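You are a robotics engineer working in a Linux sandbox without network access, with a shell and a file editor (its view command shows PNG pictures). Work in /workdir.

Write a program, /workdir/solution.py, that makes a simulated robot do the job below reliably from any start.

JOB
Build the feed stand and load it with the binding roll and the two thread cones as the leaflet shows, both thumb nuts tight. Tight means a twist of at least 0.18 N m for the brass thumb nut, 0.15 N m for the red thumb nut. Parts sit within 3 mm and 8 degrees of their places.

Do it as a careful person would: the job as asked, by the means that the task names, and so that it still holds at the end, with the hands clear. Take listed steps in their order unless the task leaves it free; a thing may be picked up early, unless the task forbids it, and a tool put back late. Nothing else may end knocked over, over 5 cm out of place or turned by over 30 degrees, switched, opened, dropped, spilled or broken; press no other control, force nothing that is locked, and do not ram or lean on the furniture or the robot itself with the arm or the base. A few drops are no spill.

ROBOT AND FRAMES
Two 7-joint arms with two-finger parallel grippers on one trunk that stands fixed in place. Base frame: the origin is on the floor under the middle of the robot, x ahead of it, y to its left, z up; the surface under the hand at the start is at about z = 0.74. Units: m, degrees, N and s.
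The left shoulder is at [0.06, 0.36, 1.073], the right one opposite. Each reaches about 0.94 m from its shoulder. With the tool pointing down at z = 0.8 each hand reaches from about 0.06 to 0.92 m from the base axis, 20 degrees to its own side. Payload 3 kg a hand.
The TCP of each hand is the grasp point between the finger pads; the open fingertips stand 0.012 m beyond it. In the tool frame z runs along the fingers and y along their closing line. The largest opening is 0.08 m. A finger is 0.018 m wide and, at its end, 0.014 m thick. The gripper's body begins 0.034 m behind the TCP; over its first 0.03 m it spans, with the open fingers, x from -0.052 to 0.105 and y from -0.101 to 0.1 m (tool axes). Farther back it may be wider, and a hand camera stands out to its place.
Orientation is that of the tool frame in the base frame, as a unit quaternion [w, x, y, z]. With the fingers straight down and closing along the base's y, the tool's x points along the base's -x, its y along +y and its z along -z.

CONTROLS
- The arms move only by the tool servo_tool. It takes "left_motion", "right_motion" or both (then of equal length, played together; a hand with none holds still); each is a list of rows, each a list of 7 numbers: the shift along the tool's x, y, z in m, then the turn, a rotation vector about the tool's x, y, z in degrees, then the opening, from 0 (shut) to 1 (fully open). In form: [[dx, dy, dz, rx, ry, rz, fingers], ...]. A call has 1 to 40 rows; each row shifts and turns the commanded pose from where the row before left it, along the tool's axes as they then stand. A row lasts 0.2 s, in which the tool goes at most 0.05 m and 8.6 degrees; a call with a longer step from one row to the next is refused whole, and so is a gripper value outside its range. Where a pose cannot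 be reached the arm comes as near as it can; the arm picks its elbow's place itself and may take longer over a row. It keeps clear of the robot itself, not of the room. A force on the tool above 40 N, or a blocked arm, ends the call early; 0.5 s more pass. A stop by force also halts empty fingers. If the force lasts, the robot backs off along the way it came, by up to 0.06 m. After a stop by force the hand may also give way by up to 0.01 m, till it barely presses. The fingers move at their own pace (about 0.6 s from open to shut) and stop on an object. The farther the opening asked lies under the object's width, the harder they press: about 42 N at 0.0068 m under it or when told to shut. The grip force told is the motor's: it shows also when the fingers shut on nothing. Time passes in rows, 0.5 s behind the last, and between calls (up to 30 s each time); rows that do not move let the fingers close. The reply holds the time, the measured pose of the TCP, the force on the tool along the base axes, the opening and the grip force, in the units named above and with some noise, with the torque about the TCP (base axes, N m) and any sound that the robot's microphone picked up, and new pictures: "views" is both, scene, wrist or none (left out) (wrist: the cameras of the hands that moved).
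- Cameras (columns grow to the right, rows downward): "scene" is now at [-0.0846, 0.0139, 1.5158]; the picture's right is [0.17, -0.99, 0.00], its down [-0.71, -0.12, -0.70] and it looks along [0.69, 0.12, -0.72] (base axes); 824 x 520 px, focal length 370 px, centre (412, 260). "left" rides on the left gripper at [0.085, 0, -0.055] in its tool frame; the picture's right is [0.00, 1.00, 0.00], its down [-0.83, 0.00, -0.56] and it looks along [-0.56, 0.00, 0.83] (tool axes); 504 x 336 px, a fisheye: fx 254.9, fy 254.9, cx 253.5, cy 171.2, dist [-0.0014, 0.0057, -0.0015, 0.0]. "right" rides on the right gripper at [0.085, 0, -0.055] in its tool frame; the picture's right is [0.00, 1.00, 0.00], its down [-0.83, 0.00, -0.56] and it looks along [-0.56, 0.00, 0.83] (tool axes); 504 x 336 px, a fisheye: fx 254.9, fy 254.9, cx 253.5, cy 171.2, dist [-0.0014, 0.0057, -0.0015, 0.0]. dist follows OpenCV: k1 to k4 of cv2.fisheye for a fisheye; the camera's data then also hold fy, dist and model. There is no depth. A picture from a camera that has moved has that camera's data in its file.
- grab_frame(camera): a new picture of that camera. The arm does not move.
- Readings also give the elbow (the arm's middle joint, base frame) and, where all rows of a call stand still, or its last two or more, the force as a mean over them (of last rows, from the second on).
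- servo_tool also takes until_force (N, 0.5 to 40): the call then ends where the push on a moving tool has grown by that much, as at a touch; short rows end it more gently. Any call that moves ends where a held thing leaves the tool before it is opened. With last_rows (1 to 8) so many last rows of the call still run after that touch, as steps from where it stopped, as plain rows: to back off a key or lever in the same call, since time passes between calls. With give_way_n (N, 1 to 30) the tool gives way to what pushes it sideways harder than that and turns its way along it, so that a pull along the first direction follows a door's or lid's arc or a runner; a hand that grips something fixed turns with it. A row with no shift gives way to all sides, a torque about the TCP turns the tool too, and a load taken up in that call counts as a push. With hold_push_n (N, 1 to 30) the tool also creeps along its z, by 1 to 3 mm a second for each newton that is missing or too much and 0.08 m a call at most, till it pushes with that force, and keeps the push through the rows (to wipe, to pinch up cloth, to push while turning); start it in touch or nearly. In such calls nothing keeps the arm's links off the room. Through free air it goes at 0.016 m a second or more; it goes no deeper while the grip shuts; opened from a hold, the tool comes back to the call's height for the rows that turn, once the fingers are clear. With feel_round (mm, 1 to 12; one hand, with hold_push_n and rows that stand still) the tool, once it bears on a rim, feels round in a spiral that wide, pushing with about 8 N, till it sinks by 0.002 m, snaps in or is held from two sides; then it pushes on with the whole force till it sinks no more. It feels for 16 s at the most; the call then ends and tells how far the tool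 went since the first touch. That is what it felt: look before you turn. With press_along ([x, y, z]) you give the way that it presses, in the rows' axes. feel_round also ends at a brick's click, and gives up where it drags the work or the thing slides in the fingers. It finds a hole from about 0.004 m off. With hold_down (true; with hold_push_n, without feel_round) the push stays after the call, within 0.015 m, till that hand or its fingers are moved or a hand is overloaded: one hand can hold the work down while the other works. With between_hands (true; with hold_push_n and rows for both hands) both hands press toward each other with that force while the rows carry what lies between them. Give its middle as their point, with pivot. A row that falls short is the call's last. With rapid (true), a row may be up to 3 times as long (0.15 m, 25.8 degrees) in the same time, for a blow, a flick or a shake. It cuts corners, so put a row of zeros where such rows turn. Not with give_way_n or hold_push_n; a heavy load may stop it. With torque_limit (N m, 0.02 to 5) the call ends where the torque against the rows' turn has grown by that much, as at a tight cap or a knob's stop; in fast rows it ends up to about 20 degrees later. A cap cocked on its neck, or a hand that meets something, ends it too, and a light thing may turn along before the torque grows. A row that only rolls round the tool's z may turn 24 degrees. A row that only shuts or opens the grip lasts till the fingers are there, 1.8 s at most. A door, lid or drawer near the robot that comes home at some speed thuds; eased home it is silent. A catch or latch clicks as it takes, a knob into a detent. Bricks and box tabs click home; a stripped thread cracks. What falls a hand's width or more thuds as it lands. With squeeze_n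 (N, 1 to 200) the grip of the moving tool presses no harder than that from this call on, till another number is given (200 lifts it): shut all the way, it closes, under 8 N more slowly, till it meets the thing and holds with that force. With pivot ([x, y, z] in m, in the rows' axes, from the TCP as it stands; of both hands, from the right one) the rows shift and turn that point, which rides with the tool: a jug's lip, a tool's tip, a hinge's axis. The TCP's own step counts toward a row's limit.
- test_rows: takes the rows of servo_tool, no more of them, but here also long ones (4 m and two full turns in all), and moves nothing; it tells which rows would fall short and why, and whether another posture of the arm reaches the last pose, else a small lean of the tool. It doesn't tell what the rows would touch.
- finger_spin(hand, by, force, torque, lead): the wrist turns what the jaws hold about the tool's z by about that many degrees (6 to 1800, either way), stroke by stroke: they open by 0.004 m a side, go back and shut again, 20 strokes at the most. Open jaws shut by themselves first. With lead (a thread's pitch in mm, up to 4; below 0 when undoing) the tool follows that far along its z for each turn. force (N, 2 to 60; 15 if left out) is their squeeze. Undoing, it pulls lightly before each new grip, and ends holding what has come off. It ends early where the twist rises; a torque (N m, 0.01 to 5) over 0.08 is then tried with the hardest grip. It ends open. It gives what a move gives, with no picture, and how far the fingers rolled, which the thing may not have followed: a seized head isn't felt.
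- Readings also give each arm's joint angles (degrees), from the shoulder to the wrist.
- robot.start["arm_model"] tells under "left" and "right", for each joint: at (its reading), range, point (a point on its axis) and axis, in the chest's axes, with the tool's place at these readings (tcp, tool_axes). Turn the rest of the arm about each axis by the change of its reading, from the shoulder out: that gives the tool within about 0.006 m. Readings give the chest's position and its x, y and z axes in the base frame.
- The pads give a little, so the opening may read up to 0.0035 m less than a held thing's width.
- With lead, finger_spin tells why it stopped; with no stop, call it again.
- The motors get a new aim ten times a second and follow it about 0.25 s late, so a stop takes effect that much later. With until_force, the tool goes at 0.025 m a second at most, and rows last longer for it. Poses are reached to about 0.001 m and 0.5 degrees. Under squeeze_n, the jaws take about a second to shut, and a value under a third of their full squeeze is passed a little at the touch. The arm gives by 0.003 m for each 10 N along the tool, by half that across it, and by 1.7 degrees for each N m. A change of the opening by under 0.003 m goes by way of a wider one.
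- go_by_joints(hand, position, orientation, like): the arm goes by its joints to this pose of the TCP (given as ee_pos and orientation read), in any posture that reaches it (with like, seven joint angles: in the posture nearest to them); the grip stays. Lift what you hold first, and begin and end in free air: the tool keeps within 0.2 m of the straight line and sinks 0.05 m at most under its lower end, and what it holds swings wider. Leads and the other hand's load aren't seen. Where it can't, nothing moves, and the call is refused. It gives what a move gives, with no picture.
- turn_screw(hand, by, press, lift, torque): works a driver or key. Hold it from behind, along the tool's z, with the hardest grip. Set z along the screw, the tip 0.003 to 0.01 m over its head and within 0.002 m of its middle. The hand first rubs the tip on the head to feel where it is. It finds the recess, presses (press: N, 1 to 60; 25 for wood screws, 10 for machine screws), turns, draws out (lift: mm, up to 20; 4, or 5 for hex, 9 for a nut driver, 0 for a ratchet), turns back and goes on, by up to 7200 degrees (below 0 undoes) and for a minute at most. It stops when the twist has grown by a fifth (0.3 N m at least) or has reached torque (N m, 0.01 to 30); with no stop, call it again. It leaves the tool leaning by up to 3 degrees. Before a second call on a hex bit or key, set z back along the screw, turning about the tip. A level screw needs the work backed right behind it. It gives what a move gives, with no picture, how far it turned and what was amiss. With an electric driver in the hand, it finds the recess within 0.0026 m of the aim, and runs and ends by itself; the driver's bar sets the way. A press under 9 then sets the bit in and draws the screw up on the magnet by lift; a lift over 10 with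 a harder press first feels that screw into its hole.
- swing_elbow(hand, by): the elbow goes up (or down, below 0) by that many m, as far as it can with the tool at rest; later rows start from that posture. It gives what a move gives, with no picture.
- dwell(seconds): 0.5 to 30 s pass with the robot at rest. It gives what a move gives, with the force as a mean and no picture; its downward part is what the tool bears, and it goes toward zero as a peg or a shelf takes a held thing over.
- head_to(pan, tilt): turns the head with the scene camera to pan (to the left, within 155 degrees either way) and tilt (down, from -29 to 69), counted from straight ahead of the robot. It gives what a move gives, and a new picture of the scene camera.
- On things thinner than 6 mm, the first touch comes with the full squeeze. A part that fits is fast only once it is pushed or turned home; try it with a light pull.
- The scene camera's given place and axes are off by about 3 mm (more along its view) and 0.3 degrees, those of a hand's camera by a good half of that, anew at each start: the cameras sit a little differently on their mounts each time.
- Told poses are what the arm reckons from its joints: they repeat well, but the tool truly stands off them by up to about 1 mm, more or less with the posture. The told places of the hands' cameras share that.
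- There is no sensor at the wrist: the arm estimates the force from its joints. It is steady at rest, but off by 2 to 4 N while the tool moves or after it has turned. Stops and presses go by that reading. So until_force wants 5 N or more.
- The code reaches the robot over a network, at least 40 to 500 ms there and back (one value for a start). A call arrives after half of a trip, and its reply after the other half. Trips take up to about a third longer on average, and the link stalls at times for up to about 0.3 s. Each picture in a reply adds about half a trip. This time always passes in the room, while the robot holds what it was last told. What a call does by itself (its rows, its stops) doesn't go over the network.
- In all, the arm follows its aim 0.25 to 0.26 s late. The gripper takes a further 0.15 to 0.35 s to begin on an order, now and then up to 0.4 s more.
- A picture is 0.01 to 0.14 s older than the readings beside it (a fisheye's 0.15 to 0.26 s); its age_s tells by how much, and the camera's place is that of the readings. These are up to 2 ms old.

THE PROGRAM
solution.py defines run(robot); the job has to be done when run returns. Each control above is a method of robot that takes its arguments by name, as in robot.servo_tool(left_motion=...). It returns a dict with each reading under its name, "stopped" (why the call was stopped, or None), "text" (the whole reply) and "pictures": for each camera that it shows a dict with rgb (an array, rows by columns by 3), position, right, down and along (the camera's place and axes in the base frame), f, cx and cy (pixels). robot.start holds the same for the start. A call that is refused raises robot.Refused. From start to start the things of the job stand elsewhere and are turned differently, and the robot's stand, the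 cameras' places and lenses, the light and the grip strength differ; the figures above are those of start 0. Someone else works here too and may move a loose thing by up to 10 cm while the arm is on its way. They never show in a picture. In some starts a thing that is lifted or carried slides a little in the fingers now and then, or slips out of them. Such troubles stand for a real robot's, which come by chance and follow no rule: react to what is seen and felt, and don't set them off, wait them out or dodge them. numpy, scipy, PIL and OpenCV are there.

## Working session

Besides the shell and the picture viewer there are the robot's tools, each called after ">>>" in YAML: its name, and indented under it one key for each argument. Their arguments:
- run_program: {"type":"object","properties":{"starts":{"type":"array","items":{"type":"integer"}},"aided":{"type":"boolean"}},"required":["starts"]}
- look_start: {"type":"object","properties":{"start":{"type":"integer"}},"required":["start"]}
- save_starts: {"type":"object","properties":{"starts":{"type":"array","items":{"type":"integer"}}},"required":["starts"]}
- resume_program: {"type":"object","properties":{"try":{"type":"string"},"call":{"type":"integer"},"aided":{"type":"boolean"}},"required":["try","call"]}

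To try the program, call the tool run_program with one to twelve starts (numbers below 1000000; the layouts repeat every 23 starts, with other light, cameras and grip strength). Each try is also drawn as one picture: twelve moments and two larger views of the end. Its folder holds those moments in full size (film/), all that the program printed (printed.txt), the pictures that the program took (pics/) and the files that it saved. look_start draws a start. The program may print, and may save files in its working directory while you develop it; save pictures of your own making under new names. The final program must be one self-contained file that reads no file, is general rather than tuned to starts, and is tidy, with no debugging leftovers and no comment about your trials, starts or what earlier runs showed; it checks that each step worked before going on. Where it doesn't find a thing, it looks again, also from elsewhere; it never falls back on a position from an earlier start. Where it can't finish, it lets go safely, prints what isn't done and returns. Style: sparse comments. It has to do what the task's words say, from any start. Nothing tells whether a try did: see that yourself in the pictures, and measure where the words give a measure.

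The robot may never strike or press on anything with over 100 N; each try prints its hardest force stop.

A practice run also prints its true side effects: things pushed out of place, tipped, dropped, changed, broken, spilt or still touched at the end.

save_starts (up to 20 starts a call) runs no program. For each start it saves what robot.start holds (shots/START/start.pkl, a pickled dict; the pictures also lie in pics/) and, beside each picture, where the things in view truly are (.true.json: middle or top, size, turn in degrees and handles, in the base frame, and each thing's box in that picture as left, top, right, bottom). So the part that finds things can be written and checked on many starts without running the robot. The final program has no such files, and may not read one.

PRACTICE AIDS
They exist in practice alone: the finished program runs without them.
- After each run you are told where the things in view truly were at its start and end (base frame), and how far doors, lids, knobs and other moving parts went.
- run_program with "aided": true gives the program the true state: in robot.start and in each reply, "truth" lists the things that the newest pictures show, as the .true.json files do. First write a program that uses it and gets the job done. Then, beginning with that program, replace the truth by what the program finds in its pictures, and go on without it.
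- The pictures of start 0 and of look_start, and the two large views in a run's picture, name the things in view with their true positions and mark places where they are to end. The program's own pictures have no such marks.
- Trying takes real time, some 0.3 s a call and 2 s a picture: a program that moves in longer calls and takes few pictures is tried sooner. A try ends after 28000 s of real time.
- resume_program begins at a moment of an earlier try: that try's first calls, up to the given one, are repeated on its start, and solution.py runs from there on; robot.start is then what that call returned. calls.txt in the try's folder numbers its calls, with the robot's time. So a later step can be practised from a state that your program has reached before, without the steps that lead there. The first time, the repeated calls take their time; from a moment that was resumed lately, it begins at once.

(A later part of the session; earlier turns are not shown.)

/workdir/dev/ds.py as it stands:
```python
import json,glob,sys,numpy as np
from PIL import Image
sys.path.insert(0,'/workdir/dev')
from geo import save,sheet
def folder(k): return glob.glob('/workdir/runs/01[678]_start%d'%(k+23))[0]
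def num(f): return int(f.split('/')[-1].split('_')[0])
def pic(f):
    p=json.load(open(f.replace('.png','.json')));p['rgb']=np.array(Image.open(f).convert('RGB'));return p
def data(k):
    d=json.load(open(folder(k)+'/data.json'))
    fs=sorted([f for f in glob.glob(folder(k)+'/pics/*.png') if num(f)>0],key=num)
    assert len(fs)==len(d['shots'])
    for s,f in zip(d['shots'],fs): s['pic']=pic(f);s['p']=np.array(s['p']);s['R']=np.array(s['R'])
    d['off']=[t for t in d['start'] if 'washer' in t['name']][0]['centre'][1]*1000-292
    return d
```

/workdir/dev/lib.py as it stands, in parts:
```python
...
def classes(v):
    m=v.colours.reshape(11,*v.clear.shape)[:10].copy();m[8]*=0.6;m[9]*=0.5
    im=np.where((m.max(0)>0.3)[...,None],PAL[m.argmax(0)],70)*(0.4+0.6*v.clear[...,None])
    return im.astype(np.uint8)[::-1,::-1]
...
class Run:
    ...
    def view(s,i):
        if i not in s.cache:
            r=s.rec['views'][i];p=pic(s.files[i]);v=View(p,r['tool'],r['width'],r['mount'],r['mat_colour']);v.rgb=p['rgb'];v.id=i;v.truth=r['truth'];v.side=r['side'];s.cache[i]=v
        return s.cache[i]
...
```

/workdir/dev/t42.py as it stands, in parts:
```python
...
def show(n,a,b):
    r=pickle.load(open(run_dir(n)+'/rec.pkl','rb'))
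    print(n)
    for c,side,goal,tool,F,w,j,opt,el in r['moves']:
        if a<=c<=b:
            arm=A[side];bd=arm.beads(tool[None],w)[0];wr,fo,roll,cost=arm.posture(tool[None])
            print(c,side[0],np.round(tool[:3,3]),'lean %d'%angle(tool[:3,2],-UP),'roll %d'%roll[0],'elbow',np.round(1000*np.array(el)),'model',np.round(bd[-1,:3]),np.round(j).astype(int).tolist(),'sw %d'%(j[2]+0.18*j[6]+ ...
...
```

>>> run_program:
  starts: [0,2,3,4,7,12,13,15,18,21]
  aided: true

```text
start 0: the program ran to its end; ended at 1113 s after 518 calls; force stops 0; side effects: none; picture: runs/024_start0/film.png
truly, at the start (base frame, m): red felt washer middle [0.72, 0.292, 0.763], turned -90.0 degrees; white reel flange middle [0.78, 0.45, 0.759], turned 119.0 degrees; small binding roll middle [0.82, 0.298, 0.764], turned -90.0 degrees; yellow reel flange middle [0.615, 0.489, 0.76], turned 170.0 degrees; brake spring middle [0.653, 0.322, 0.769], turned -90.0 degrees; green guide roller middle [0.593, 0.295, 0.776], turned -90.0 degrees; spool pin middle [0.593, -0.155, 0.794], turned -90.0 degrees; spool plate middle [0.835, -0.168, 0.765], turned -90.0 degrees; orange foam pad middle [0.747, -0.168, 0.765], turned -90.0 degrees; cone holder middle [0.838, -0.41, 0.755], turned -167.0 degrees; small black thread cone middle [0.921, -0.357, 0.785], turned -27.0 degrees; spool pin middle [0.593, -0.207, 0.794], turned -90.0 degrees; spool plate middle [0.835, -0.256, 0.765], turned -90.0 degrees; orange foam pad middle [0.747, -0.256, 0.765], turned -90.0 degrees; cone holder middle [0.819, -0.099, 0.772], turned 46.0 degrees; small red thread cone middle [0.665, -0.316, 0.797], turned 133.0 degrees
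truly, at the end (base frame, m): white reel flange middle [0.694, 0.16, 0.775], turned -40.0 degrees; small binding roll middle [0.694, 0.159, 0.783], turned -170.0 degrees; yellow reel flange middle [0.694, 0.161, 0.804], turned -49.0 degrees; brake spring middle [0.694, 0.161, 0.821], turned 110.0 degrees; green guide roller middle [0.639, 0.09, 0.779], turned 149.0 degrees; spool plate middle [0.676, -0.06, 0.786], turned -31.0 degrees; orange foam pad middle [0.676, 0.038, 0.789], turned 0.0 degrees; small black thread cone middle [0.678, 0.039, 0.838], turned 73.0 degrees; spool plate middle [0.676, 0.038, 0.786], turned 13.0 degrees; orange foam pad middle [0.676, -0.06, 0.789], turned 31.0 degrees; small red thread cone middle [0.676, -0.061, 0.838], turned 133.0 degrees; square mast middle [0.741, -0.01, 0.854], turned -3.0 degrees; thread guide arm middle [0.71, -0.009, 0.925], turned -93.0 degrees; brass thumb nut middle [0.694, 0.16, 0.836], turned 67.0 degrees; red thumb nut middle [0.741, -0.01, 0.944], turned 59.0 degrees; door lever middle [0.389, 0.616, 1.021], turned to -0.0 degrees (shut 0.0, open 40.0)
truly, parts that move: door lever turns from 0 (shut) to 40 (open) degrees: -0 at the start, -0 to -0 on the way, -0 at the end
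The feed stand is built and loaded, and both thumb nuts are tight.

start 2: the program ran to its end; ended at 1183 s after 526 calls; force stops 0; side effects: none; picture: runs/024_start2/film.png
truly, at the start (base frame, m): red felt washer middle [0.72, 0.242, 0.763], turned -90.0 degrees; white reel flange middle [0.841, 0.456, 0.758], turned 81.0 degrees; small binding roll middle [0.82, 0.248, 0.764], turned -90.0 degrees; yellow reel flange middle [0.65, 0.388, 0.76], turned 5.0 degrees; brake spring middle [0.653, 0.272, 0.769], turned -90.0 degrees; green guide roller middle [0.593, 0.245, 0.776], turned -90.0 degrees; spool pin middle [0.593, -0.205, 0.794], turned -90.0 degrees; spool plate middle [0.835, -0.218, 0.765], turned -90.0 degrees; orange foam pad middle [0.747, -0.218, 0.765], turned -90.0 degrees; cone holder middle [0.597, -0.384, 0.772], turned 160.0 degrees; small black thread cone middle [0.563, -0.15, 0.797], turned 33.0 degrees; spool pin middle [0.593, -0.257, 0.794], turned -90.0 degrees; spool plate middle [0.835, -0.306, 0.765], turned -90.0 degrees; orange foam pad middle [0.747, -0.306, 0.765], turned -90.0 degrees; cone holder middle [0.597, -0.455, 0.76], turned -24.0 degrees; small red thread cone middle [0.697, -0.471, 0.785], turned -172.0 degrees
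truly, at the end (base frame, m): white reel flange middle [0.694, 0.111, 0.775], turned -98.0 degrees; small binding roll middle [0.694, 0.11, 0.783], turned -80.0 degrees; yellow reel flange middle [0.694, 0.11, 0.804], turned 5.0 degrees; brake spring middle [0.694, 0.111, 0.821], turned -149.0 degrees; green guide roller middle [0.639, 0.04, 0.779], turned -180.0 degrees; spool plate middle [0.677, -0.11, 0.786], turned 10.0 degrees; orange foam pad middle [0.677, -0.012, 0.789], turned -1.0 degrees; small black thread cone middle [0.677, -0.012, 0.838], turned 34.0 degrees; spool plate middle [0.676, -0.011, 0.786], turned -19.0 degrees; orange foam pad middle [0.677, -0.11, 0.789], turned 0.0 degrees; small red thread cone middle [0.676, -0.109, 0.838], turned -172.0 degrees; square mast middle [0.741, -0.06, 0.854], turned -92.0 degrees; thread guide arm middle [0.71, -0.059, 0.925], turned -92.0 degrees; brass thumb nut middle [0.694, 0.111, 0.836], turned -139.0 degrees; red thumb nut middle [0.74, -0.06, 0.944], turned 5.0 degrees; door lever middle [0.389, 0.566, 1.021], turned to -0.0 degrees (shut 0.0, open 40.0)
truly, parts that move: door lever turns from 0 (shut) to 40 (open) degrees: -0 at the start, -0 to -0 on the way, -0 at the end
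Trying again: the red nut would not go to its place.
The feed stand is built and loaded, and both thumb nuts are tight.

start 3: the program ran to its end; ended at 1291 s after 599 calls; force stops 0; side effects: none; picture: runs/024_start3/film.png
truly, at the start (base frame, m): red felt washer middle [0.72, 0.342, 0.763], turned -90.0 degrees; white reel flange middle [0.837, 0.508, 0.759], turned 53.0 degrees; small binding roll middle [0.82, 0.348, 0.764], turned -90.0 degrees; yellow reel flange middle [0.657, 0.512, 0.76], turned 2.0 degrees; brake spring middle [0.653, 0.372, 0.769], turned -90.0 degrees; green guide roller middle [0.593, 0.345, 0.776], turned -90.0 degrees; spool pin middle [0.593, -0.105, 0.794], turned -90.0 degrees; spool plate middle [0.835, -0.118, 0.765], turned -90.0 degrees; orange foam pad middle [0.747, -0.118, 0.765], turned -90.0 degrees; cone holder middle [0.908, -0.141, 0.76], turned 142.0 degrees; small black thread cone middle [0.837, -0.357, 0.785], turned -101.0 degrees; spool pin middle [0.593, -0.157, 0.794], turned -90.0 degrees; spool plate middle [0.835, -0.206, 0.765], turned -90.0 degrees; orange foam pad middle [0.747, -0.206, 0.765], turned -90.0 degrees; cone holder middle [0.688, -0.311, 0.772], turned 178.0 degrees; small red thread cone middle [0.76, -0.288, 0.797], turned -90.0 degrees
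truly, at the end (base frame, m): white reel flange middle [0.694, 0.21, 0.775], turned 64.0 degrees; small binding roll middle [0.694, 0.21, 0.783], turned 75.0 degrees; yellow reel flange middle [0.694, 0.211, 0.804], turned -1.0 degrees; brake spring middle [0.693, 0.211, 0.821], turned -110.0 degrees; green guide roller middle [0.638, 0.14, 0.779], turned 110.0 degrees; spool plate middle [0.676, 0.088, 0.786], turned -130.0 degrees; orange foam pad middle [0.677, 0.088, 0.789], turned 0.0 degrees; cone holder middle [0.677, -0.01, 0.813], turned -108.0 degrees; small black thread cone middle [0.677, 0.089, 0.838], turned -30.0 degrees; spool pin middle [0.677, -0.01, 0.806], turned -87.0 degrees; spool plate middle [0.677, -0.01, 0.786], turned 100.0 degrees; orange foam pad middle [0.677, -0.01, 0.789], turned -99.0 degrees; small red thread cone middle [0.677, -0.011, 0.838], turned -90.0 degrees; square mast middle [0.74, 0.04, 0.854], turned -93.0 degrees; thread guide arm middle [0.71, 0.041, 0.925], turned -93.0 degrees; brass thumb nut middle [0.694, 0.21, 0.836], turned -117.0 degrees
Trying again: the red nut does not get tight.
The feed stand is built and loaded, and both thumb nuts are tight.

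start 4: the program ran to its end; ended at 1143 s after 465 calls; force stops 0; side effects: none; picture: runs/024_start4/film.png
truly, at the start (base frame, m): red felt washer middle [0.72, 0.342, 0.763], turned -90.0 degrees; white reel flange middle [0.8, 0.472, 0.759], turned -90.0 degrees; small binding roll middle [0.82, 0.348, 0.764], turned -90.0 degrees; yellow reel flange middle [0.63, 0.522, 0.76], turned 142.0 degrees; brake spring middle [0.653, 0.372, 0.769], turned -90.0 degrees; green guide roller middle [0.593, 0.345, 0.776], turned -90.0 degrees; spool pin middle [0.593, -0.105, 0.794], turned -90.0 degrees; spool plate middle [0.835, -0.118, 0.765], turned -90.0 degrees; orange foam pad middle [0.747, -0.118, 0.765], turned -90.0 degrees; cone holder middle [0.928, -0.145, 0.76], turned 105.0 degrees; small black thread cone middle [0.661, -0.359, 0.785], turned 105.0 degrees; spool pin middle [0.593, -0.157, 0.794], turned -90.0 degrees; spool plate middle [0.835, -0.206, 0.765], turned -90.0 degrees; orange foam pad middle [0.747, -0.206, 0.765], turned -90.0 degrees; cone holder middle [0.563, -0.209, 0.772], turned 61.0 degrees; small red thread cone middle [0.761, -0.359, 0.785], turned 80.0 degrees
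truly, at the end (base frame, m): white reel flange middle [0.694, 0.21, 0.775], turned 160.0 degrees; small binding roll middle [0.694, 0.211, 0.783], turned 180.0 degrees; yellow reel flange middle [0.694, 0.211, 0.804], turned 143.0 degrees; brake spring middle [0.694, 0.211, 0.821], turned 130.0 degrees; green guide roller middle [0.638, 0.14, 0.779], turned 89.0 degrees; spool plate middle [0.677, -0.01, 0.786], turned 60.0 degrees; orange foam pad middle [0.676, 0.088, 0.789], turned 0.0 degrees; small black thread cone middle [0.674, 0.089, 0.838], turned -75.0 degrees; spool plate middle [0.676, 0.088, 0.786], turned 50.0 degrees; orange foam pad middle [0.677, -0.009, 0.789], turned 61.0 degrees; small red thread cone middle [0.678, -0.01, 0.838], turned 80.0 degrees; square mast middle [0.772, -0.13, 0.764], turned 28.0 degrees; thread guide arm middle [0.833, 0.232, 0.773], turned -90.0 degrees; brass thumb nut middle [0.694, 0.211, 0.836], turned 98.0 degrees; red thumb nut middle [0.555, -0.125, 0.759], turned 138.0 degrees; feed stand base middle [0.694, 0.111, 0.795], turned -90.0 degrees
Trying again: the washer slipped out of the fingers.
Trying again: the black cone slipped out of the fingers.
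Trying again: the mast slipped out of the fingers.
Trying again: the mast slipped out of the fingers.
Trying again: the mast slipped out of the fingers.
Trying again: there is no way to take the mast.
Trying again: there is no way to take the mast.
Trying again: there is no way to take the mast.
Stopped: the mast could not be fitted. Not fitted: mast, guide, red nut.

start 7: the program ran to its end; ended at 1317 s after 516 calls; force stops 0; side effects: none; picture: runs/024_start7/film.png
truly, at the start (base frame, m): red felt washer middle [0.72, 0.292, 0.763], turned -90.0 degrees; white reel flange middle [0.805, 0.449, 0.759], turned 67.0 degrees; small binding roll middle [0.82, 0.298, 0.764], turned -90.0 degrees; yellow reel flange middle [0.593, 0.453, 0.76], turned 45.0 degrees; brake spring middle [0.653, 0.322, 0.769], turned -90.0 degrees; green guide roller middle [0.593, 0.295, 0.776], turned -90.0 degrees; spool pin middle [0.593, -0.155, 0.794], turned -90.0 degrees; spool plate middle [0.835, -0.168, 0.765], turned -90.0 degrees; orange foam pad middle [0.747, -0.168, 0.765], turned -90.0 degrees; cone holder middle [0.933, -0.265, 0.76], turned -166.0 degrees; small black thread cone middle [0.912, -0.2, 0.785], turned 96.0 degrees; spool pin middle [0.593, -0.207, 0.794], turned -90.0 degrees; spool plate middle [0.835, -0.256, 0.765], turned -90.0 degrees; orange foam pad middle [0.747, -0.256, 0.765], turned -90.0 degrees; cone holder middle [0.776, -0.334, 0.772], turned -138.0 degrees; small red thread cone middle [0.697, -0.421, 0.785], turned -52.0 degrees
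truly, at the end (base frame, m): white reel flange middle [0.694, 0.16, 0.775], turned -3.0 degrees; small binding roll middle [0.694, 0.16, 0.783], turned -140.0 degrees; yellow reel flange middle [0.694, 0.16, 0.804], turned 46.0 degrees; brake spring middle [0.695, 0.16, 0.821], turned -161.0 degrees; green guide roller middle [0.639, 0.09, 0.779], turned -180.0 degrees; spool plate middle [0.677, -0.06, 0.786], turned 60.0 degrees; orange foam pad middle [0.677, 0.038, 0.789], turned 0.0 degrees; small black thread cone middle [0.677, 0.039, 0.838], turned 95.0 degrees; spool plate middle [0.677, 0.038, 0.786], turned -60.0 degrees; orange foam pad middle [0.677, -0.06, 0.789], turned -30.0 degrees; small red thread cone middle [0.676, -0.061, 0.838], turned -51.0 degrees; square mast middle [0.741, -0.011, 0.854], turned -92.0 degrees; thread guide arm middle [0.71, -0.01, 0.925], turned -92.0 degrees; brass thumb nut middle [0.694, 0.16, 0.836], turned -84.0 degrees; red thumb nut middle [0.741, -0.011, 0.944], turned -85.0 degrees; door lever middle [0.389, 0.616, 1.021], turned to -0.0 degrees (shut 0.0, open 40.0)
truly, parts that move: door lever turns from 0 (shut) to 40 (open) degrees: -0 at the start, -0 to -0 on the way, -0 at the end
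The feed stand is built and loaded, and both thumb nuts are tight.

start 12: the program ran to its end; ended at 1158 s after 496 calls; force stops 0; side effects: none; picture: runs/024_start12/film.png
truly, at the start (base frame, m): red felt washer middle [0.72, 0.292, 0.763], turned -90.0 degrees; white reel flange middle [0.876, 0.431, 0.759], turned -178.0 degrees; small binding roll middle [0.82, 0.298, 0.764], turned -90.0 degrees; yellow reel flange middle [0.605, 0.484, 0.76], turned -35.0 degrees; brake spring middle [0.653, 0.322, 0.769], turned -90.0 degrees; green guide roller middle [0.593, 0.295, 0.776], turned -90.0 degrees; spool pin middle [0.593, -0.155, 0.794], turned -90.0 degrees; spool plate middle [0.835, -0.168, 0.765], turned -90.0 degrees; orange foam pad middle [0.747, -0.168, 0.765], turned -90.0 degrees; cone holder middle [0.555, -0.049, 0.772], turned 39.0 degrees; small black thread cone middle [0.606, -0.351, 0.797], turned -65.0 degrees; spool pin middle [0.593, -0.207, 0.794], turned -90.0 degrees; spool plate middle [0.835, -0.256, 0.765], turned -90.0 degrees; orange foam pad middle [0.747, -0.256, 0.765], turned -90.0 degrees; cone holder middle [0.938, -0.362, 0.76], turned -137.0 degrees; small red thread cone middle [0.751, -0.411, 0.785], turned 125.0 degrees
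truly, at the end (base frame, m): white reel flange middle [0.695, 0.16, 0.775], turned 22.0 degrees; small binding roll middle [0.694, 0.16, 0.783], turned -72.0 degrees; yellow reel flange middle [0.695, 0.16, 0.804], turned -34.0 degrees; brake spring middle [0.694, 0.16, 0.821], turned -160.0 degrees; green guide roller middle [0.639, 0.09, 0.779], turned 170.0 degrees; spool plate middle [0.677, -0.06, 0.786], turned -10.0 degrees; orange foam pad middle [0.677, 0.038, 0.789], turned 0.0 degrees; small black thread cone middle [0.676, 0.037, 0.838], turned -55.0 degrees; spool plate middle [0.677, 0.038, 0.786], turned -20.0 degrees; orange foam pad middle [0.677, -0.06, 0.789], turned -59.0 degrees; small red thread cone middle [0.677, -0.06, 0.838], turned 125.0 degrees; square mast middle [0.741, -0.011, 0.854], turned -92.0 degrees; thread guide arm middle [0.71, -0.01, 0.925], turned -92.0 degrees; brass thumb nut middle [0.694, 0.16, 0.836], turned 67.0 degrees; red thumb nut middle [0.741, -0.011, 0.944], turned 49.0 degrees; door lever middle [0.389, 0.616, 1.021], turned to -0.0 degrees (shut 0.0, open 40.0)
truly, parts that move: door lever turns from 0 (shut) to 40 (open) degrees: -0 at the start, -0 to -0 on the way, -0 at the end
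The feed stand is built and loaded, and both thumb nuts are tight.

start 13: the program ran to its end; ended at 1146 s after 521 calls; force stops 0; side effects: none; picture: runs/024_start13/film.png
truly, at the start (base frame, m): red felt washer middle [0.72, 0.292, 0.763], turned -90.0 degrees; white reel flange middle [0.785, 0.475, 0.759], turned -88.0 degrees; small binding roll middle [0.82, 0.298, 0.764], turned -90.0 degrees; yellow reel flange middle [0.609, 0.506, 0.759], turned 55.0 degrees; brake spring middle [0.653, 0.322, 0.769], turned -90.0 degrees; green guide roller middle [0.593, 0.295, 0.776], turned -90.0 degrees; spool pin middle [0.593, -0.155, 0.794], turned -90.0 degrees; spool plate middle [0.835, -0.168, 0.765], turned -90.0 degrees; orange foam pad middle [0.747, -0.168, 0.765], turned -90.0 degrees; cone holder middle [0.904, -0.202, 0.765], turned 9.0 degrees; small black thread cone middle [0.609, -0.363, 0.797], turned 115.0 degrees; spool pin middle [0.593, -0.207, 0.794], turned -90.0 degrees; spool plate middle [0.835, -0.256, 0.765], turned -90.0 degrees; orange foam pad middle [0.747, -0.256, 0.765], turned -90.0 degrees; cone holder middle [0.819, -0.418, 0.76], turned 62.0 degrees; small red thread cone middle [0.793, -0.334, 0.797], turned 10.0 degrees
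truly, at the end (base frame, m): white reel flange middle [0.694, 0.16, 0.775], turned -168.0 degrees; small binding roll middle [0.693, 0.16, 0.783], turned -138.0 degrees; yellow reel flange middle [0.694, 0.16, 0.804], turned 116.0 degrees; brake spring middle [0.693, 0.161, 0.821], turned -170.0 degrees; green guide roller middle [0.638, 0.09, 0.779], turned 170.0 degrees; spool plate middle [0.677, -0.059, 0.786], turned 20.0 degrees; orange foam pad middle [0.676, 0.038, 0.789], turned 1.0 degrees; small black thread cone middle [0.676, 0.038, 0.838], turned 116.0 degrees; spool plate middle [0.676, 0.038, 0.786], turned 101.0 degrees; orange foam pad middle [0.677, -0.059, 0.789], turned -29.0 degrees; small red thread cone middle [0.677, -0.06, 0.838], turned 10.0 degrees; square mast middle [0.74, -0.01, 0.854], turned -92.0 degrees; thread guide arm middle [0.71, -0.009, 0.925], turned -92.0 degrees; brass thumb nut middle [0.694, 0.161, 0.836], turned -119.0 degrees; red thumb nut middle [0.74, -0.01, 0.944], turned 22.0 degrees; door lever middle [0.389, 0.616, 1.021], turned to -0.0 degrees (shut 0.0, open 40.0)
truly, parts that move: door lever turns from 0 (shut) to 40 (open) degrees: -0 at the start, -0 to -0 on the way, -0 at the end
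Trying again: the red nut would not go to its place.
The feed stand is built and loaded, and both thumb nuts are tight.

start 15: the program ran to its end; ended at 1406 s after 608 calls; force stops 3, the hardest at 40 N; side effects: none; picture: runs/024_start15/film.png
truly, at the start (base frame, m): red felt washer middle [0.72, 0.292, 0.763], turned -90.0 degrees; white reel flange middle [0.786, 0.465, 0.759], turned 1.0 degrees; small binding roll middle [0.82, 0.298, 0.764], turned -90.0 degrees; yellow reel flange middle [0.635, 0.447, 0.76], turned 77.0 degrees; brake spring middle [0.653, 0.322, 0.769], turned -90.0 degrees; green guide roller middle [0.593, 0.295, 0.776], turned -90.0 degrees; spool pin middle [0.593, -0.155, 0.794], turned -90.0 degrees; spool plate middle [0.835, -0.168, 0.765], turned -90.0 degrees; orange foam pad middle [0.747, -0.168, 0.765], turned -90.0 degrees; cone holder middle [0.585, -0.023, 0.772], turned 85.0 degrees; small black thread cone middle [0.568, -0.372, 0.797], turned -145.0 degrees; spool pin middle [0.593, -0.207, 0.794], turned -90.0 degrees; spool plate middle [0.835, -0.256, 0.765], turned -90.0 degrees; orange foam pad middle [0.747, -0.256, 0.765], turned -90.0 degrees; cone holder middle [0.92, -0.386, 0.755], turned -96.0 degrees; small red thread cone middle [0.667, -0.191, 0.797], turned 35.0 degrees
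truly, at the end (base frame, m): white reel flange middle [0.694, 0.16, 0.775], turned -119.0 degrees; small binding roll middle [0.694, 0.16, 0.783], turned 160.0 degrees; yellow reel flange middle [0.694, 0.161, 0.804], turned 78.0 degrees; brake spring middle [0.693, 0.16, 0.821], turned 140.0 degrees; green guide roller middle [0.638, 0.09, 0.779], turned -60.0 degrees; spool plate middle [0.677, -0.06, 0.786], turned 0.0 degrees; orange foam pad middle [0.677, 0.039, 0.789], turned -60.0 degrees; small black thread cone middle [0.676, 0.038, 0.838], turned -132.0 degrees; spool plate middle [0.677, 0.038, 0.786], turned -109.0 degrees; orange foam pad middle [0.677, -0.06, 0.789], turned -159.0 degrees; small red thread cone middle [0.677, -0.061, 0.838], turned 25.0 degrees; square mast middle [0.74, -0.01, 0.854], turned -93.0 degrees; thread guide arm middle [0.71, -0.009, 0.925], turned -93.0 degrees; brass thumb nut middle [0.694, 0.161, 0.836], turned -118.0 degrees; red thumb nut middle [0.74, -0.01, 0.944], turned -34.0 degrees; door lever middle [0.389, 0.616, 1.021], turned to -0.0 degrees (shut 0.0, open 40.0)
truly, parts that move: door lever turns from 0 (shut) to 40 (open) degrees: -0 at the start, -0 to -0 on the way, -0 at the end
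Trying again: the fingers met something at the pad.
Trying again: the right arm was stopped: stopped in row 18 (right hand): the force on the tool passed its limit at 40 N (the readings are from after the stop); the commanded pose is now the measured one.
Trying again: the holder does not sit in its place.
Trying again: the right arm was stopped: stopped in row 2 (right hand): the force on the tool passed its limit at 40 N (the readings are from after the stop); the commanded pose is now the measured one.
Trying again: the right arm was stopped: stopped in row 27 (right hand): the force on the tool passed its limit at 40 N (the readings are from after the stop); the commanded pose is now the measured one.
Trying again: the red nut would not go to its place.
The feed stand is built and loaded, and both thumb nuts are tight.

start 18: the program ran to its end; ended at 1470 s after 578 calls; force stops 0; side effects: none; picture: runs/024_start18/film.png
truly, at the start (base frame, m): red felt washer middle [0.72, 0.292, 0.763], turned -90.0 degrees; white reel flange middle [0.862, 0.45, 0.759], turned -174.0 degrees; small binding roll middle [0.82, 0.298, 0.764], turned -90.0 degrees; yellow reel flange middle [0.597, 0.475, 0.76], turned -125.0 degrees; brake spring middle [0.653, 0.322, 0.769], turned -90.0 degrees; green guide roller middle [0.593, 0.295, 0.776], turned -90.0 degrees; spool pin middle [0.593, -0.155, 0.794], turned -90.0 degrees; spool plate middle [0.835, -0.168, 0.765], turned -90.0 degrees; orange foam pad middle [0.747, -0.168, 0.765], turned -90.0 degrees; cone holder middle [0.854, -0.087, 0.772], turned 62.0 degrees; small black thread cone middle [0.826, -0.419, 0.785], turned 95.0 degrees; spool pin middle [0.593, -0.207, 0.794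], turned -90.0 degrees; spool plate middle [0.835, -0.256, 0.765], turned -90.0 degrees; orange foam pad middle [0.747, -0.256, 0.765], turned -90.0 degrees; cone holder middle [0.923, -0.354, 0.755], turned -99.0 degrees; small red thread cone middle [0.681, -0.378, 0.797], turned 174.0 degrees
truly, at the end (base frame, m): white reel flange middle [0.695, 0.16, 0.775], turned 86.0 degrees; small binding roll middle [0.695, 0.16, 0.783], turned 150.0 degrees; yellow reel flange middle [0.695, 0.161, 0.804], turned 30.0 degrees; brake spring middle [0.695, 0.161, 0.821], turned 120.0 degrees; green guide roller middle [0.639, 0.09, 0.779], turned 110.0 degrees; spool plate middle [0.677, -0.06, 0.786], turned 40.0 degrees; orange foam pad middle [0.677, 0.038, 0.789], turned 0.0 degrees; small black thread cone middle [0.676, 0.037, 0.838], turned 105.0 degrees; spool plate middle [0.677, 0.038, 0.786], turned 0.0 degrees; orange foam pad middle [0.677, -0.06, 0.789], turned 30.0 degrees; small red thread cone middle [0.675, -0.06, 0.838], turned 175.0 degrees; square mast middle [0.741, -0.011, 0.854], turned -3.0 degrees; thread guide arm middle [0.71, -0.009, 0.925], turned -93.0 degrees; brass thumb nut middle [0.695, 0.16, 0.836], turned -141.0 degrees; red thumb nut middle [0.741, -0.011, 0.944], turned -2.0 degrees; door lever middle [0.389, 0.616, 1.021], turned to -0.0 degrees (shut 0.0, open 40.0)
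truly, parts that move: door lever turns from 0 (shut) to 40 (open) degrees: -0 at the start, -0 to -0 on the way, -0 at the end
Trying again: the washer slipped out of the fingers.
Trying again: there is no way to take the holder.
The feed stand is built and loaded, and both thumb nuts are tight.

start 21: the program ran to its end; ended at 1294 s after 550 calls; force stops 0; side effects: none; picture: runs/024_start21/film.png
truly, at the start (base frame, m): red felt washer middle [0.72, 0.292, 0.763], turned -90.0 degrees; white reel flange middle [0.827, 0.491, 0.759], turned 108.0 degrees; small binding roll middle [0.82, 0.298, 0.764], turned -90.0 degrees; yellow reel flange middle [0.604, 0.439, 0.76], turned -1.0 degrees; brake spring middle [0.653, 0.322, 0.769], turned -90.0 degrees; green guide roller middle [0.593, 0.295, 0.776], turned -90.0 degrees; spool pin middle [0.593, -0.155, 0.794], turned -90.0 degrees; spool plate middle [0.835, -0.168, 0.765], turned -90.0 degrees; orange foam pad middle [0.747, -0.168, 0.765], turned -90.0 degrees; cone holder middle [0.927, -0.297, 0.76], turned 175.0 degrees; small black thread cone middle [0.577, -0.288, 0.797], turned -146.0 degrees; spool pin middle [0.593, -0.207, 0.794], turned -90.0 degrees; spool plate middle [0.835, -0.256, 0.765], turned -90.0 degrees; orange foam pad middle [0.747, -0.256, 0.765], turned -90.0 degrees; cone holder middle [0.556, -0.046, 0.772], turned 9.0 degrees; small red thread cone middle [0.81, -0.406, 0.785], turned -111.0 degrees
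truly, at the end (base frame, m): white reel flange middle [0.694, 0.16, 0.775], turned 57.0 degrees; small binding roll middle [0.694, 0.16, 0.783], turned 180.0 degrees; yellow reel flange middle [0.694, 0.16, 0.804], turned -2.0 degrees; brake spring middle [0.693, 0.161, 0.821], turned -139.0 degrees; green guide roller middle [0.638, 0.09, 0.779], turned -160.0 degrees; spool plate middle [0.677, -0.06, 0.786], turned 21.0 degrees; orange foam pad middle [0.677, 0.038, 0.789], turned -1.0 degrees; small black thread cone middle [0.677, 0.038, 0.838], turned -135.0 degrees; spool plate middle [0.676, 0.038, 0.786], turned 20.0 degrees; orange foam pad middle [0.677, -0.06, 0.789], turned -38.0 degrees; small red thread cone middle [0.677, -0.06, 0.838], turned -108.0 degrees; square mast middle [0.74, -0.01, 0.854], turned -90.0 degrees; thread guide arm middle [0.71, -0.01, 0.925], turned -91.0 degrees; brass thumb nut middle [0.694, 0.16, 0.836], turned -74.0 degrees; red thumb nut middle [0.74, -0.01, 0.944], turned 112.0 degrees; door lever middle [0.389, 0.616, 1.021], turned to -0.0 degrees (shut 0.0, open 40.0)
truly, parts that move: door lever turns from 0 (shut) to 40 (open) degrees: -0 at the start, -0 to -0 on the way, -0 at the end
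Trying again: the roll slipped out of the fingers.
Trying again: the pad slipped out of the fingers.
The feed stand is built and loaded, and both thumb nuts are tight.
```

View /workdir/runs/024_start0/film.png

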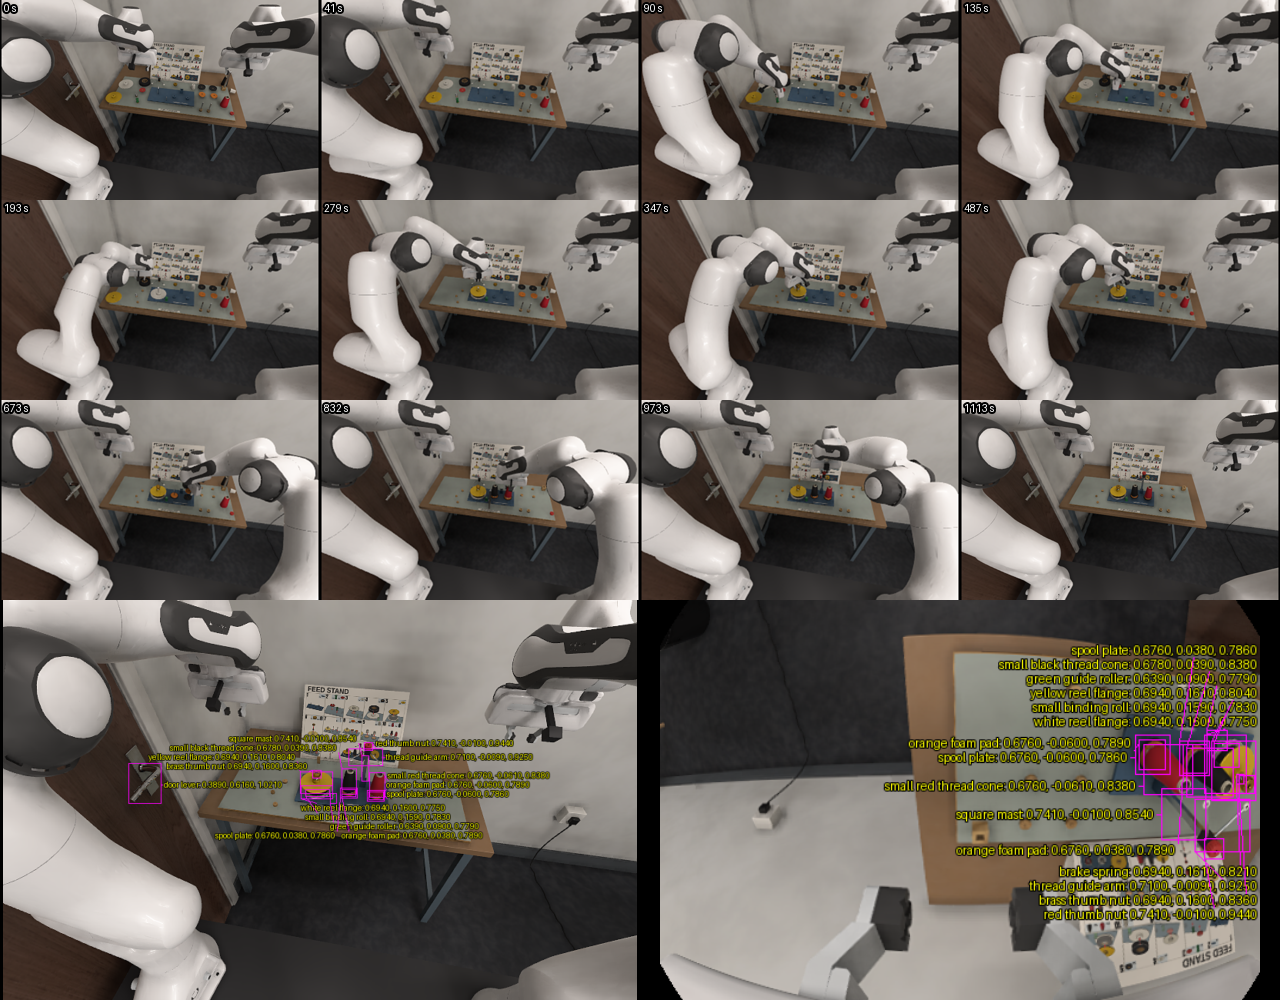

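```bash
cd /workdir; cat /tmp/t10.out | cut -c1-160; grep -A70 "PLAN black cone" runs/024_start4/log.txt | grep -v "host base" | cut -c1-170 | awk '!s[$0]++' | head -75
```

```text
yellow flange 0.83..0.89 med 0.87 st 0 0.5s []
white flange  0.81..0.89 med 0.87 st 0 0.5s []
roll          0.90..0.96 med 0.93 st 0 0.4s []
red cone      0.79..1.02 med 0.97 st 0 2.3s []
pad           0.91..1.02 med 0.97 st 46 0.4s []
washer        1.07..1.12 med 1.11 st 23 0.4s []
plate         0.69..0.74 med 0.72 st 46 0.8s []
mast          0.75..0.87 med 0.82 st 23 0.7s []
black cone    0.82..0.96 med 0.93 st 0 0.8s []
roller        0.81..0.88 med 0.85 st 23 0.4s []
guide         0.85..0.95 med 0.90 st 23 0.8s ['10:0.86 e4 t0/0']
holder        0.69..0.99 med 0.79 st 0 1.2s ['5:0.73 e1 t6/0', '15:0.78 e4 t95/96', '18:0.70 e3 t34/96', '19:0.83 e2 t5/0']
brass nut     0.77..0.95 med 0.89 st 0 0.5s ['2:0.93 e-1 t49/0', '3:0.86 e-1 t40/0', '17:0.80 e-1 t24/0', '19:0.77 e-1 t36/0']
red nut       0.72..0.99 med 0.89 st 0 0.6s ['5:0.89 e-1 t42/0', '6:0.99 e-1 t43/0', '15:0.88 e-1 t13/0']
pin           0.82..0.91 med 0.88 st 46 0.5s []
spring        0.56..0.81 med 0.66 st 23 0.9s []
 360   811 PLAN black cone black cone right cost 0.4 pitch 0 from [662.0, -359.0, 740.0] 
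 363   819   inspect black cone [-0.3, 0.1, -0.3] [-0.3, -0.2, -0.0] score 0.80 share 0.17 TRUE-est [-0.0, -0.4, 0.7] tilt 0
 364   822   inspect black cone [0.1, 0.1, 0.2] [-0.0, -0.2, 0.1] score 0.86 share 0.16 TRUE-est [0.1, -0.5, 0.5] tilt 0
 367   826   grip w 37.1 (37.0) F [1.2, -1.6, -0.1] 21.7
 368   828 STOPPED stopped in row 5 (right hand): the held thing left the tool; the commanded pose is now the measured one [660.2, -357.8, 864.1]
 368   828 TROUBLE the black cone slipped out of the fingers
 373   842   onpost black cone [0.2, 0.1, 14.7] t0.9 score 0.28 share 0.28 TRUE-est [-15.3, -448.2, -67.3] tilt 0
 373   842 found black cone 0.91 [660.8, -358.3, 738.8] t0 False
 373   842 PLAN black cone black cone right cost 0.4 pitch 0 from [661.0, -358.0, 739.0] 
 374   846   inspect black cone [-0.2, 0.7, -0.2] [0.3, -0.1, 0.0] score 0.82 share 0.16 TRUE-est [0.5, -1.1, 1.4] tilt 0
 375   850   inspect black cone [0.1, -0.4, 0.9] [0.0, -0.1, -0.0] score 0.87 share 0.12 TRUE-est [0.5, -0.7, 0.5] tilt 0
 378   856   grip w 36.4 (37.0) F [1.0, 0.1, 0.4] 19.8
 380   864   hold firm [2.0, -0.7, 0.4] [0.2, 1.1, -0.0] slid [-0.6, 0.3, 6.9] [-0.3, 1.4, 0.0] [0.07, 0.14]  TRUE-est [-1.3, -0.8, -5.6] tilt 1
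 380   864   host pin [0.0, 0.0, 0.0] [0.0, 0.0, 0.0] share 0.00 at [676.1, 88.4, 763.8] t0.8
 382   866   AIM black cone true miss [-1.74, 1.29] tool [-1.73, -1.31] believed [0.16, 1.27] tilt 2
 383   869   entry left 1.2 F [0.2, -0.4, 1.6] z 921.4 
 385   873   down left 14.5 F [0.7, 0.6, 0.6] z 886.1 stop
 388   878   onpost black cone [0.8, -0.3, 1.7] t0.6 score 0.83 share 0.55 TRUE-est [-2.6, 0.3, -1.4] tilt 0
 388   878 PLAN red cone red cone right cost 0.0 pitch 0 from [761.0, -359.0, 742.0] 
 389   882   inspect red cone [0.3, -0.1, -0.4] [-0.1, 0.2, -0.0] score 0.85 share 0.18 TRUE-est [-0.1, -0.4, -1.6] tilt 0
 390   885   inspect red cone [-0.1, 0.1, -0.3] [-0.1, 0.2, -0.0] score 0.87 share 0.18 TRUE-est [-0.2, -0.6, -1.3] tilt 0
 393   890   grip w 36.4 (37.0) F [-1.2, -2.0, -2.5] 21.1
 395   895   hold firm [0.6, 0.1, 0.1] [0.0, 0.3, -0.0] slid [0.7, 0.2, 0.3] [-0.1, 0.4, 0.0] [0.17, 0.17]  TRUE-est [0.3, -0.9, -0.8] tilt 1
 395   895   host pin [-0.1, 0.1, -0.0] [-0.0, -0.0, -0.0] share 0.70 at [676.6, -9.7, 764.2] t0.5
 397   897   AIM red cone true miss [1.18, -0.54] tool [-1.17, -0.54] believed [0.55, -1.19] tilt 1
 398   900   entry left 1.1 F [0.8, 0.7, 0.5] z 922.6 
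 400   904   down left 1.8 F [-0.8, -1.8, 4.2] z 873.6 
 403   908   onpost red cone [0.0, -0.5, 0.7] t0.9 score 0.91 share 0.50 TRUE-est [0.5, 0.1, -0.8] tilt 0
 403   908 PLAN mast mast right cost 1.0 pitch 9 from [845.0, -287.0, 752.0] 
 404   912   inspect mast [-0.9, -1.4, 0.1] [-0.8, 0.2, -0.1] score 0.70 share 0.12 
 405   915   inspect mast [-0.4, 0.1, 0.1] [0.3, 0.1, -0.8] score 0.77 share 0.14 
 408   920   grip w 11.7 (12.0) F [-1.1, -0.2, 0.5] 36.9
 409   921 TROUBLE the mast slipped out of the fingers
 414   935   onpost mast [-0.5, -0.5, 37.4] t0.4 score 0.25 share 0.38 
 414   935 found mast 0.65 [845.2, -287.2, 752.8] t0 False
 414   935 PLAN mast mast right cost 1.0 pitch 9 from [845.0, -287.0, 753.0] 
 415   939   inspect mast [-0.3, 0.4, -0.1] [0.1, 0.1, -0.6] score 0.55 share 0.14 
 416   943   inspect mast [-0.0, -0.4, 0.0] [-0.1, -0.1, 0.2] score 0.69 share 0.18 
 419   949   grip w 11.7 (12.0) F [-3.0, -2.3, 0.0] 36.7
 420   950 TROUBLE the mast slipped out of the fingers
 425   964   onpost mast [0.3, 0.4, 36.3] t0.2 score 0.25 share 0.28 
 425   964 found mast 0.68 [844.6, -288.4, 753.0] t0 False
 425   964 PLAN mast mast right cost 1.0 pitch 9 from [845.0, -288.0, 753.0] 
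 426   968   inspect mast [-0.4, 0.6, -0.0] [0.1, 0.1, -0.2] score 0.53 share 0.13 
 427   972   inspect mast [-0.3, -0.4, -0.3] [-0.2, 0.2, 0.3] score 0.67 share 0.19 
 430   978   grip w 11.7 (12.0) F [-1.2, -0.1, -1.5] 36.9
 432   982 STOPPED stopped in row 10 (right hand): the held thing left the tool; the commanded pose is now the measured one [771.6, -55.9, 1015.6]
 432   982 SOUND ['heard: thud']
 432   982 TROUBLE the mast slipped out of the fingers
 437   994   onpost mast [-0.3, 0.0, 28.0] t0.3 score 0.22 share 0.20 
 437   994 found mast 0.58 [547.9, 67.8, 758.0] t89 False
 437   994 PLAN mast mast right cost 19.7 pitch 77 from [548.0, 68.0, 758.0] to [620.0, -98.0, 758.0]
 438  1027   inspect mast [5.2, 2.2, -1.8] [0.8, 0.6, 0.8] score 0.47 share 0.07 
 439  1032   inspect mast [4.4, -2.5, -2.7] [0.5, -0.0, -0.0] score 0.43 share 0.04 
 439  1032 PLAN mast none
 439  1032 TROUBLE there is no way to take the mast
 447  1056   onpost mast [0.1, -0.0, 4.1] t0.2 score 0.25 share 0.19 
 447  1056 found mast 0.64 [559.0, 147.5, 746.3] t89 False
 447  1056 PLAN mast none
 447  1056 TROUBLE there is no way to take the mast
 453  1078   onpost mast [-0.0, -0.3, 10.9] t0.5 score 0.31 share 0.27 
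 453  1078 found mast 0.58 [549.5, -29.0, 757.2] t78 False
 459  1107   onpost mast [0.0, -0.4, 10.5] t0.5 score 0.30 share 0.23 
 459  1107 found mast 0.57 [551.3, -30.1, 744.8] t78 False
 459  1107 PLAN mast mast right cost 4.1 pitch 52 from [551.0, -30.0, 745.0] 
 461  1136   inspect mast [0.5, -2.4, 0.5] [-11.1, -0.3, -2.2] score 0.64 share 0.02 
 461  1136 PLAN mast none
 461  1136 TROUBLE there is no way to take the mast
```

```bash
cd /workdir/dev && cat > t48.py <<'E'
from lib import *
r=Run('024_4');ims=[]
for c,side,goal,tool,F,w,j,opt,el in r.rec['moves']:
    if c in (408,409,410,419,420,421,430,431,432,433,367,368): print(c,np.round(tool[:3,3]),F,round(w,1))
for c in (435,436,437):
    v=r.view(c)
    ims+=[v.rgb[::-1,::-1].astype(np.uint8),classes(v)]
cv2.imwrite('/workdir/pics/show.png',cv2.resize(np.vstack([np.hstack(ims[k:k+2]) for k in (0,2,4)])[...,::-1],None,fx=1.3,fy=1.3,interpolation=cv2.INTER_CUBIC))
E
python t48.py
```

```text
367 [ 660. -358.  819.] [ 1.2 -1.6 -0.1] 37.1
368 [ 660. -358.  864.] [ 1.6 -1.1  0.2] 13.1
408 [ 845. -287.  910.] [-1.1 -0.2  0.5] 11.7
409 [ 846. -287.  956.] [-0.1  0.1 -0.7] 0.0
410 [ 846. -287.  955.] [-0.2 -0.5 -0.7] 11.1
419 [ 845. -287.  911.] [-3.  -2.3  0. ] 11.7
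420 [ 845. -287.  955.] [-3.4 -0.5 -2.2] 4.4
421 [ 845. -287.  955.] [-3.2 -1.5 -1.4] 15.5
430 [ 844. -288.  911.] [-1.2 -0.1 -1.5] 11.7
431 [ 844. -288.  956.] [ 0.6 -0.6 -1.5] 11.6
432 [ 772.  -56. 1016.] [-1.8  2.8  1.2] 0.0
433 [ 772.  -60. 1016.] [-0.3  0.1  0.6] 11.1
```

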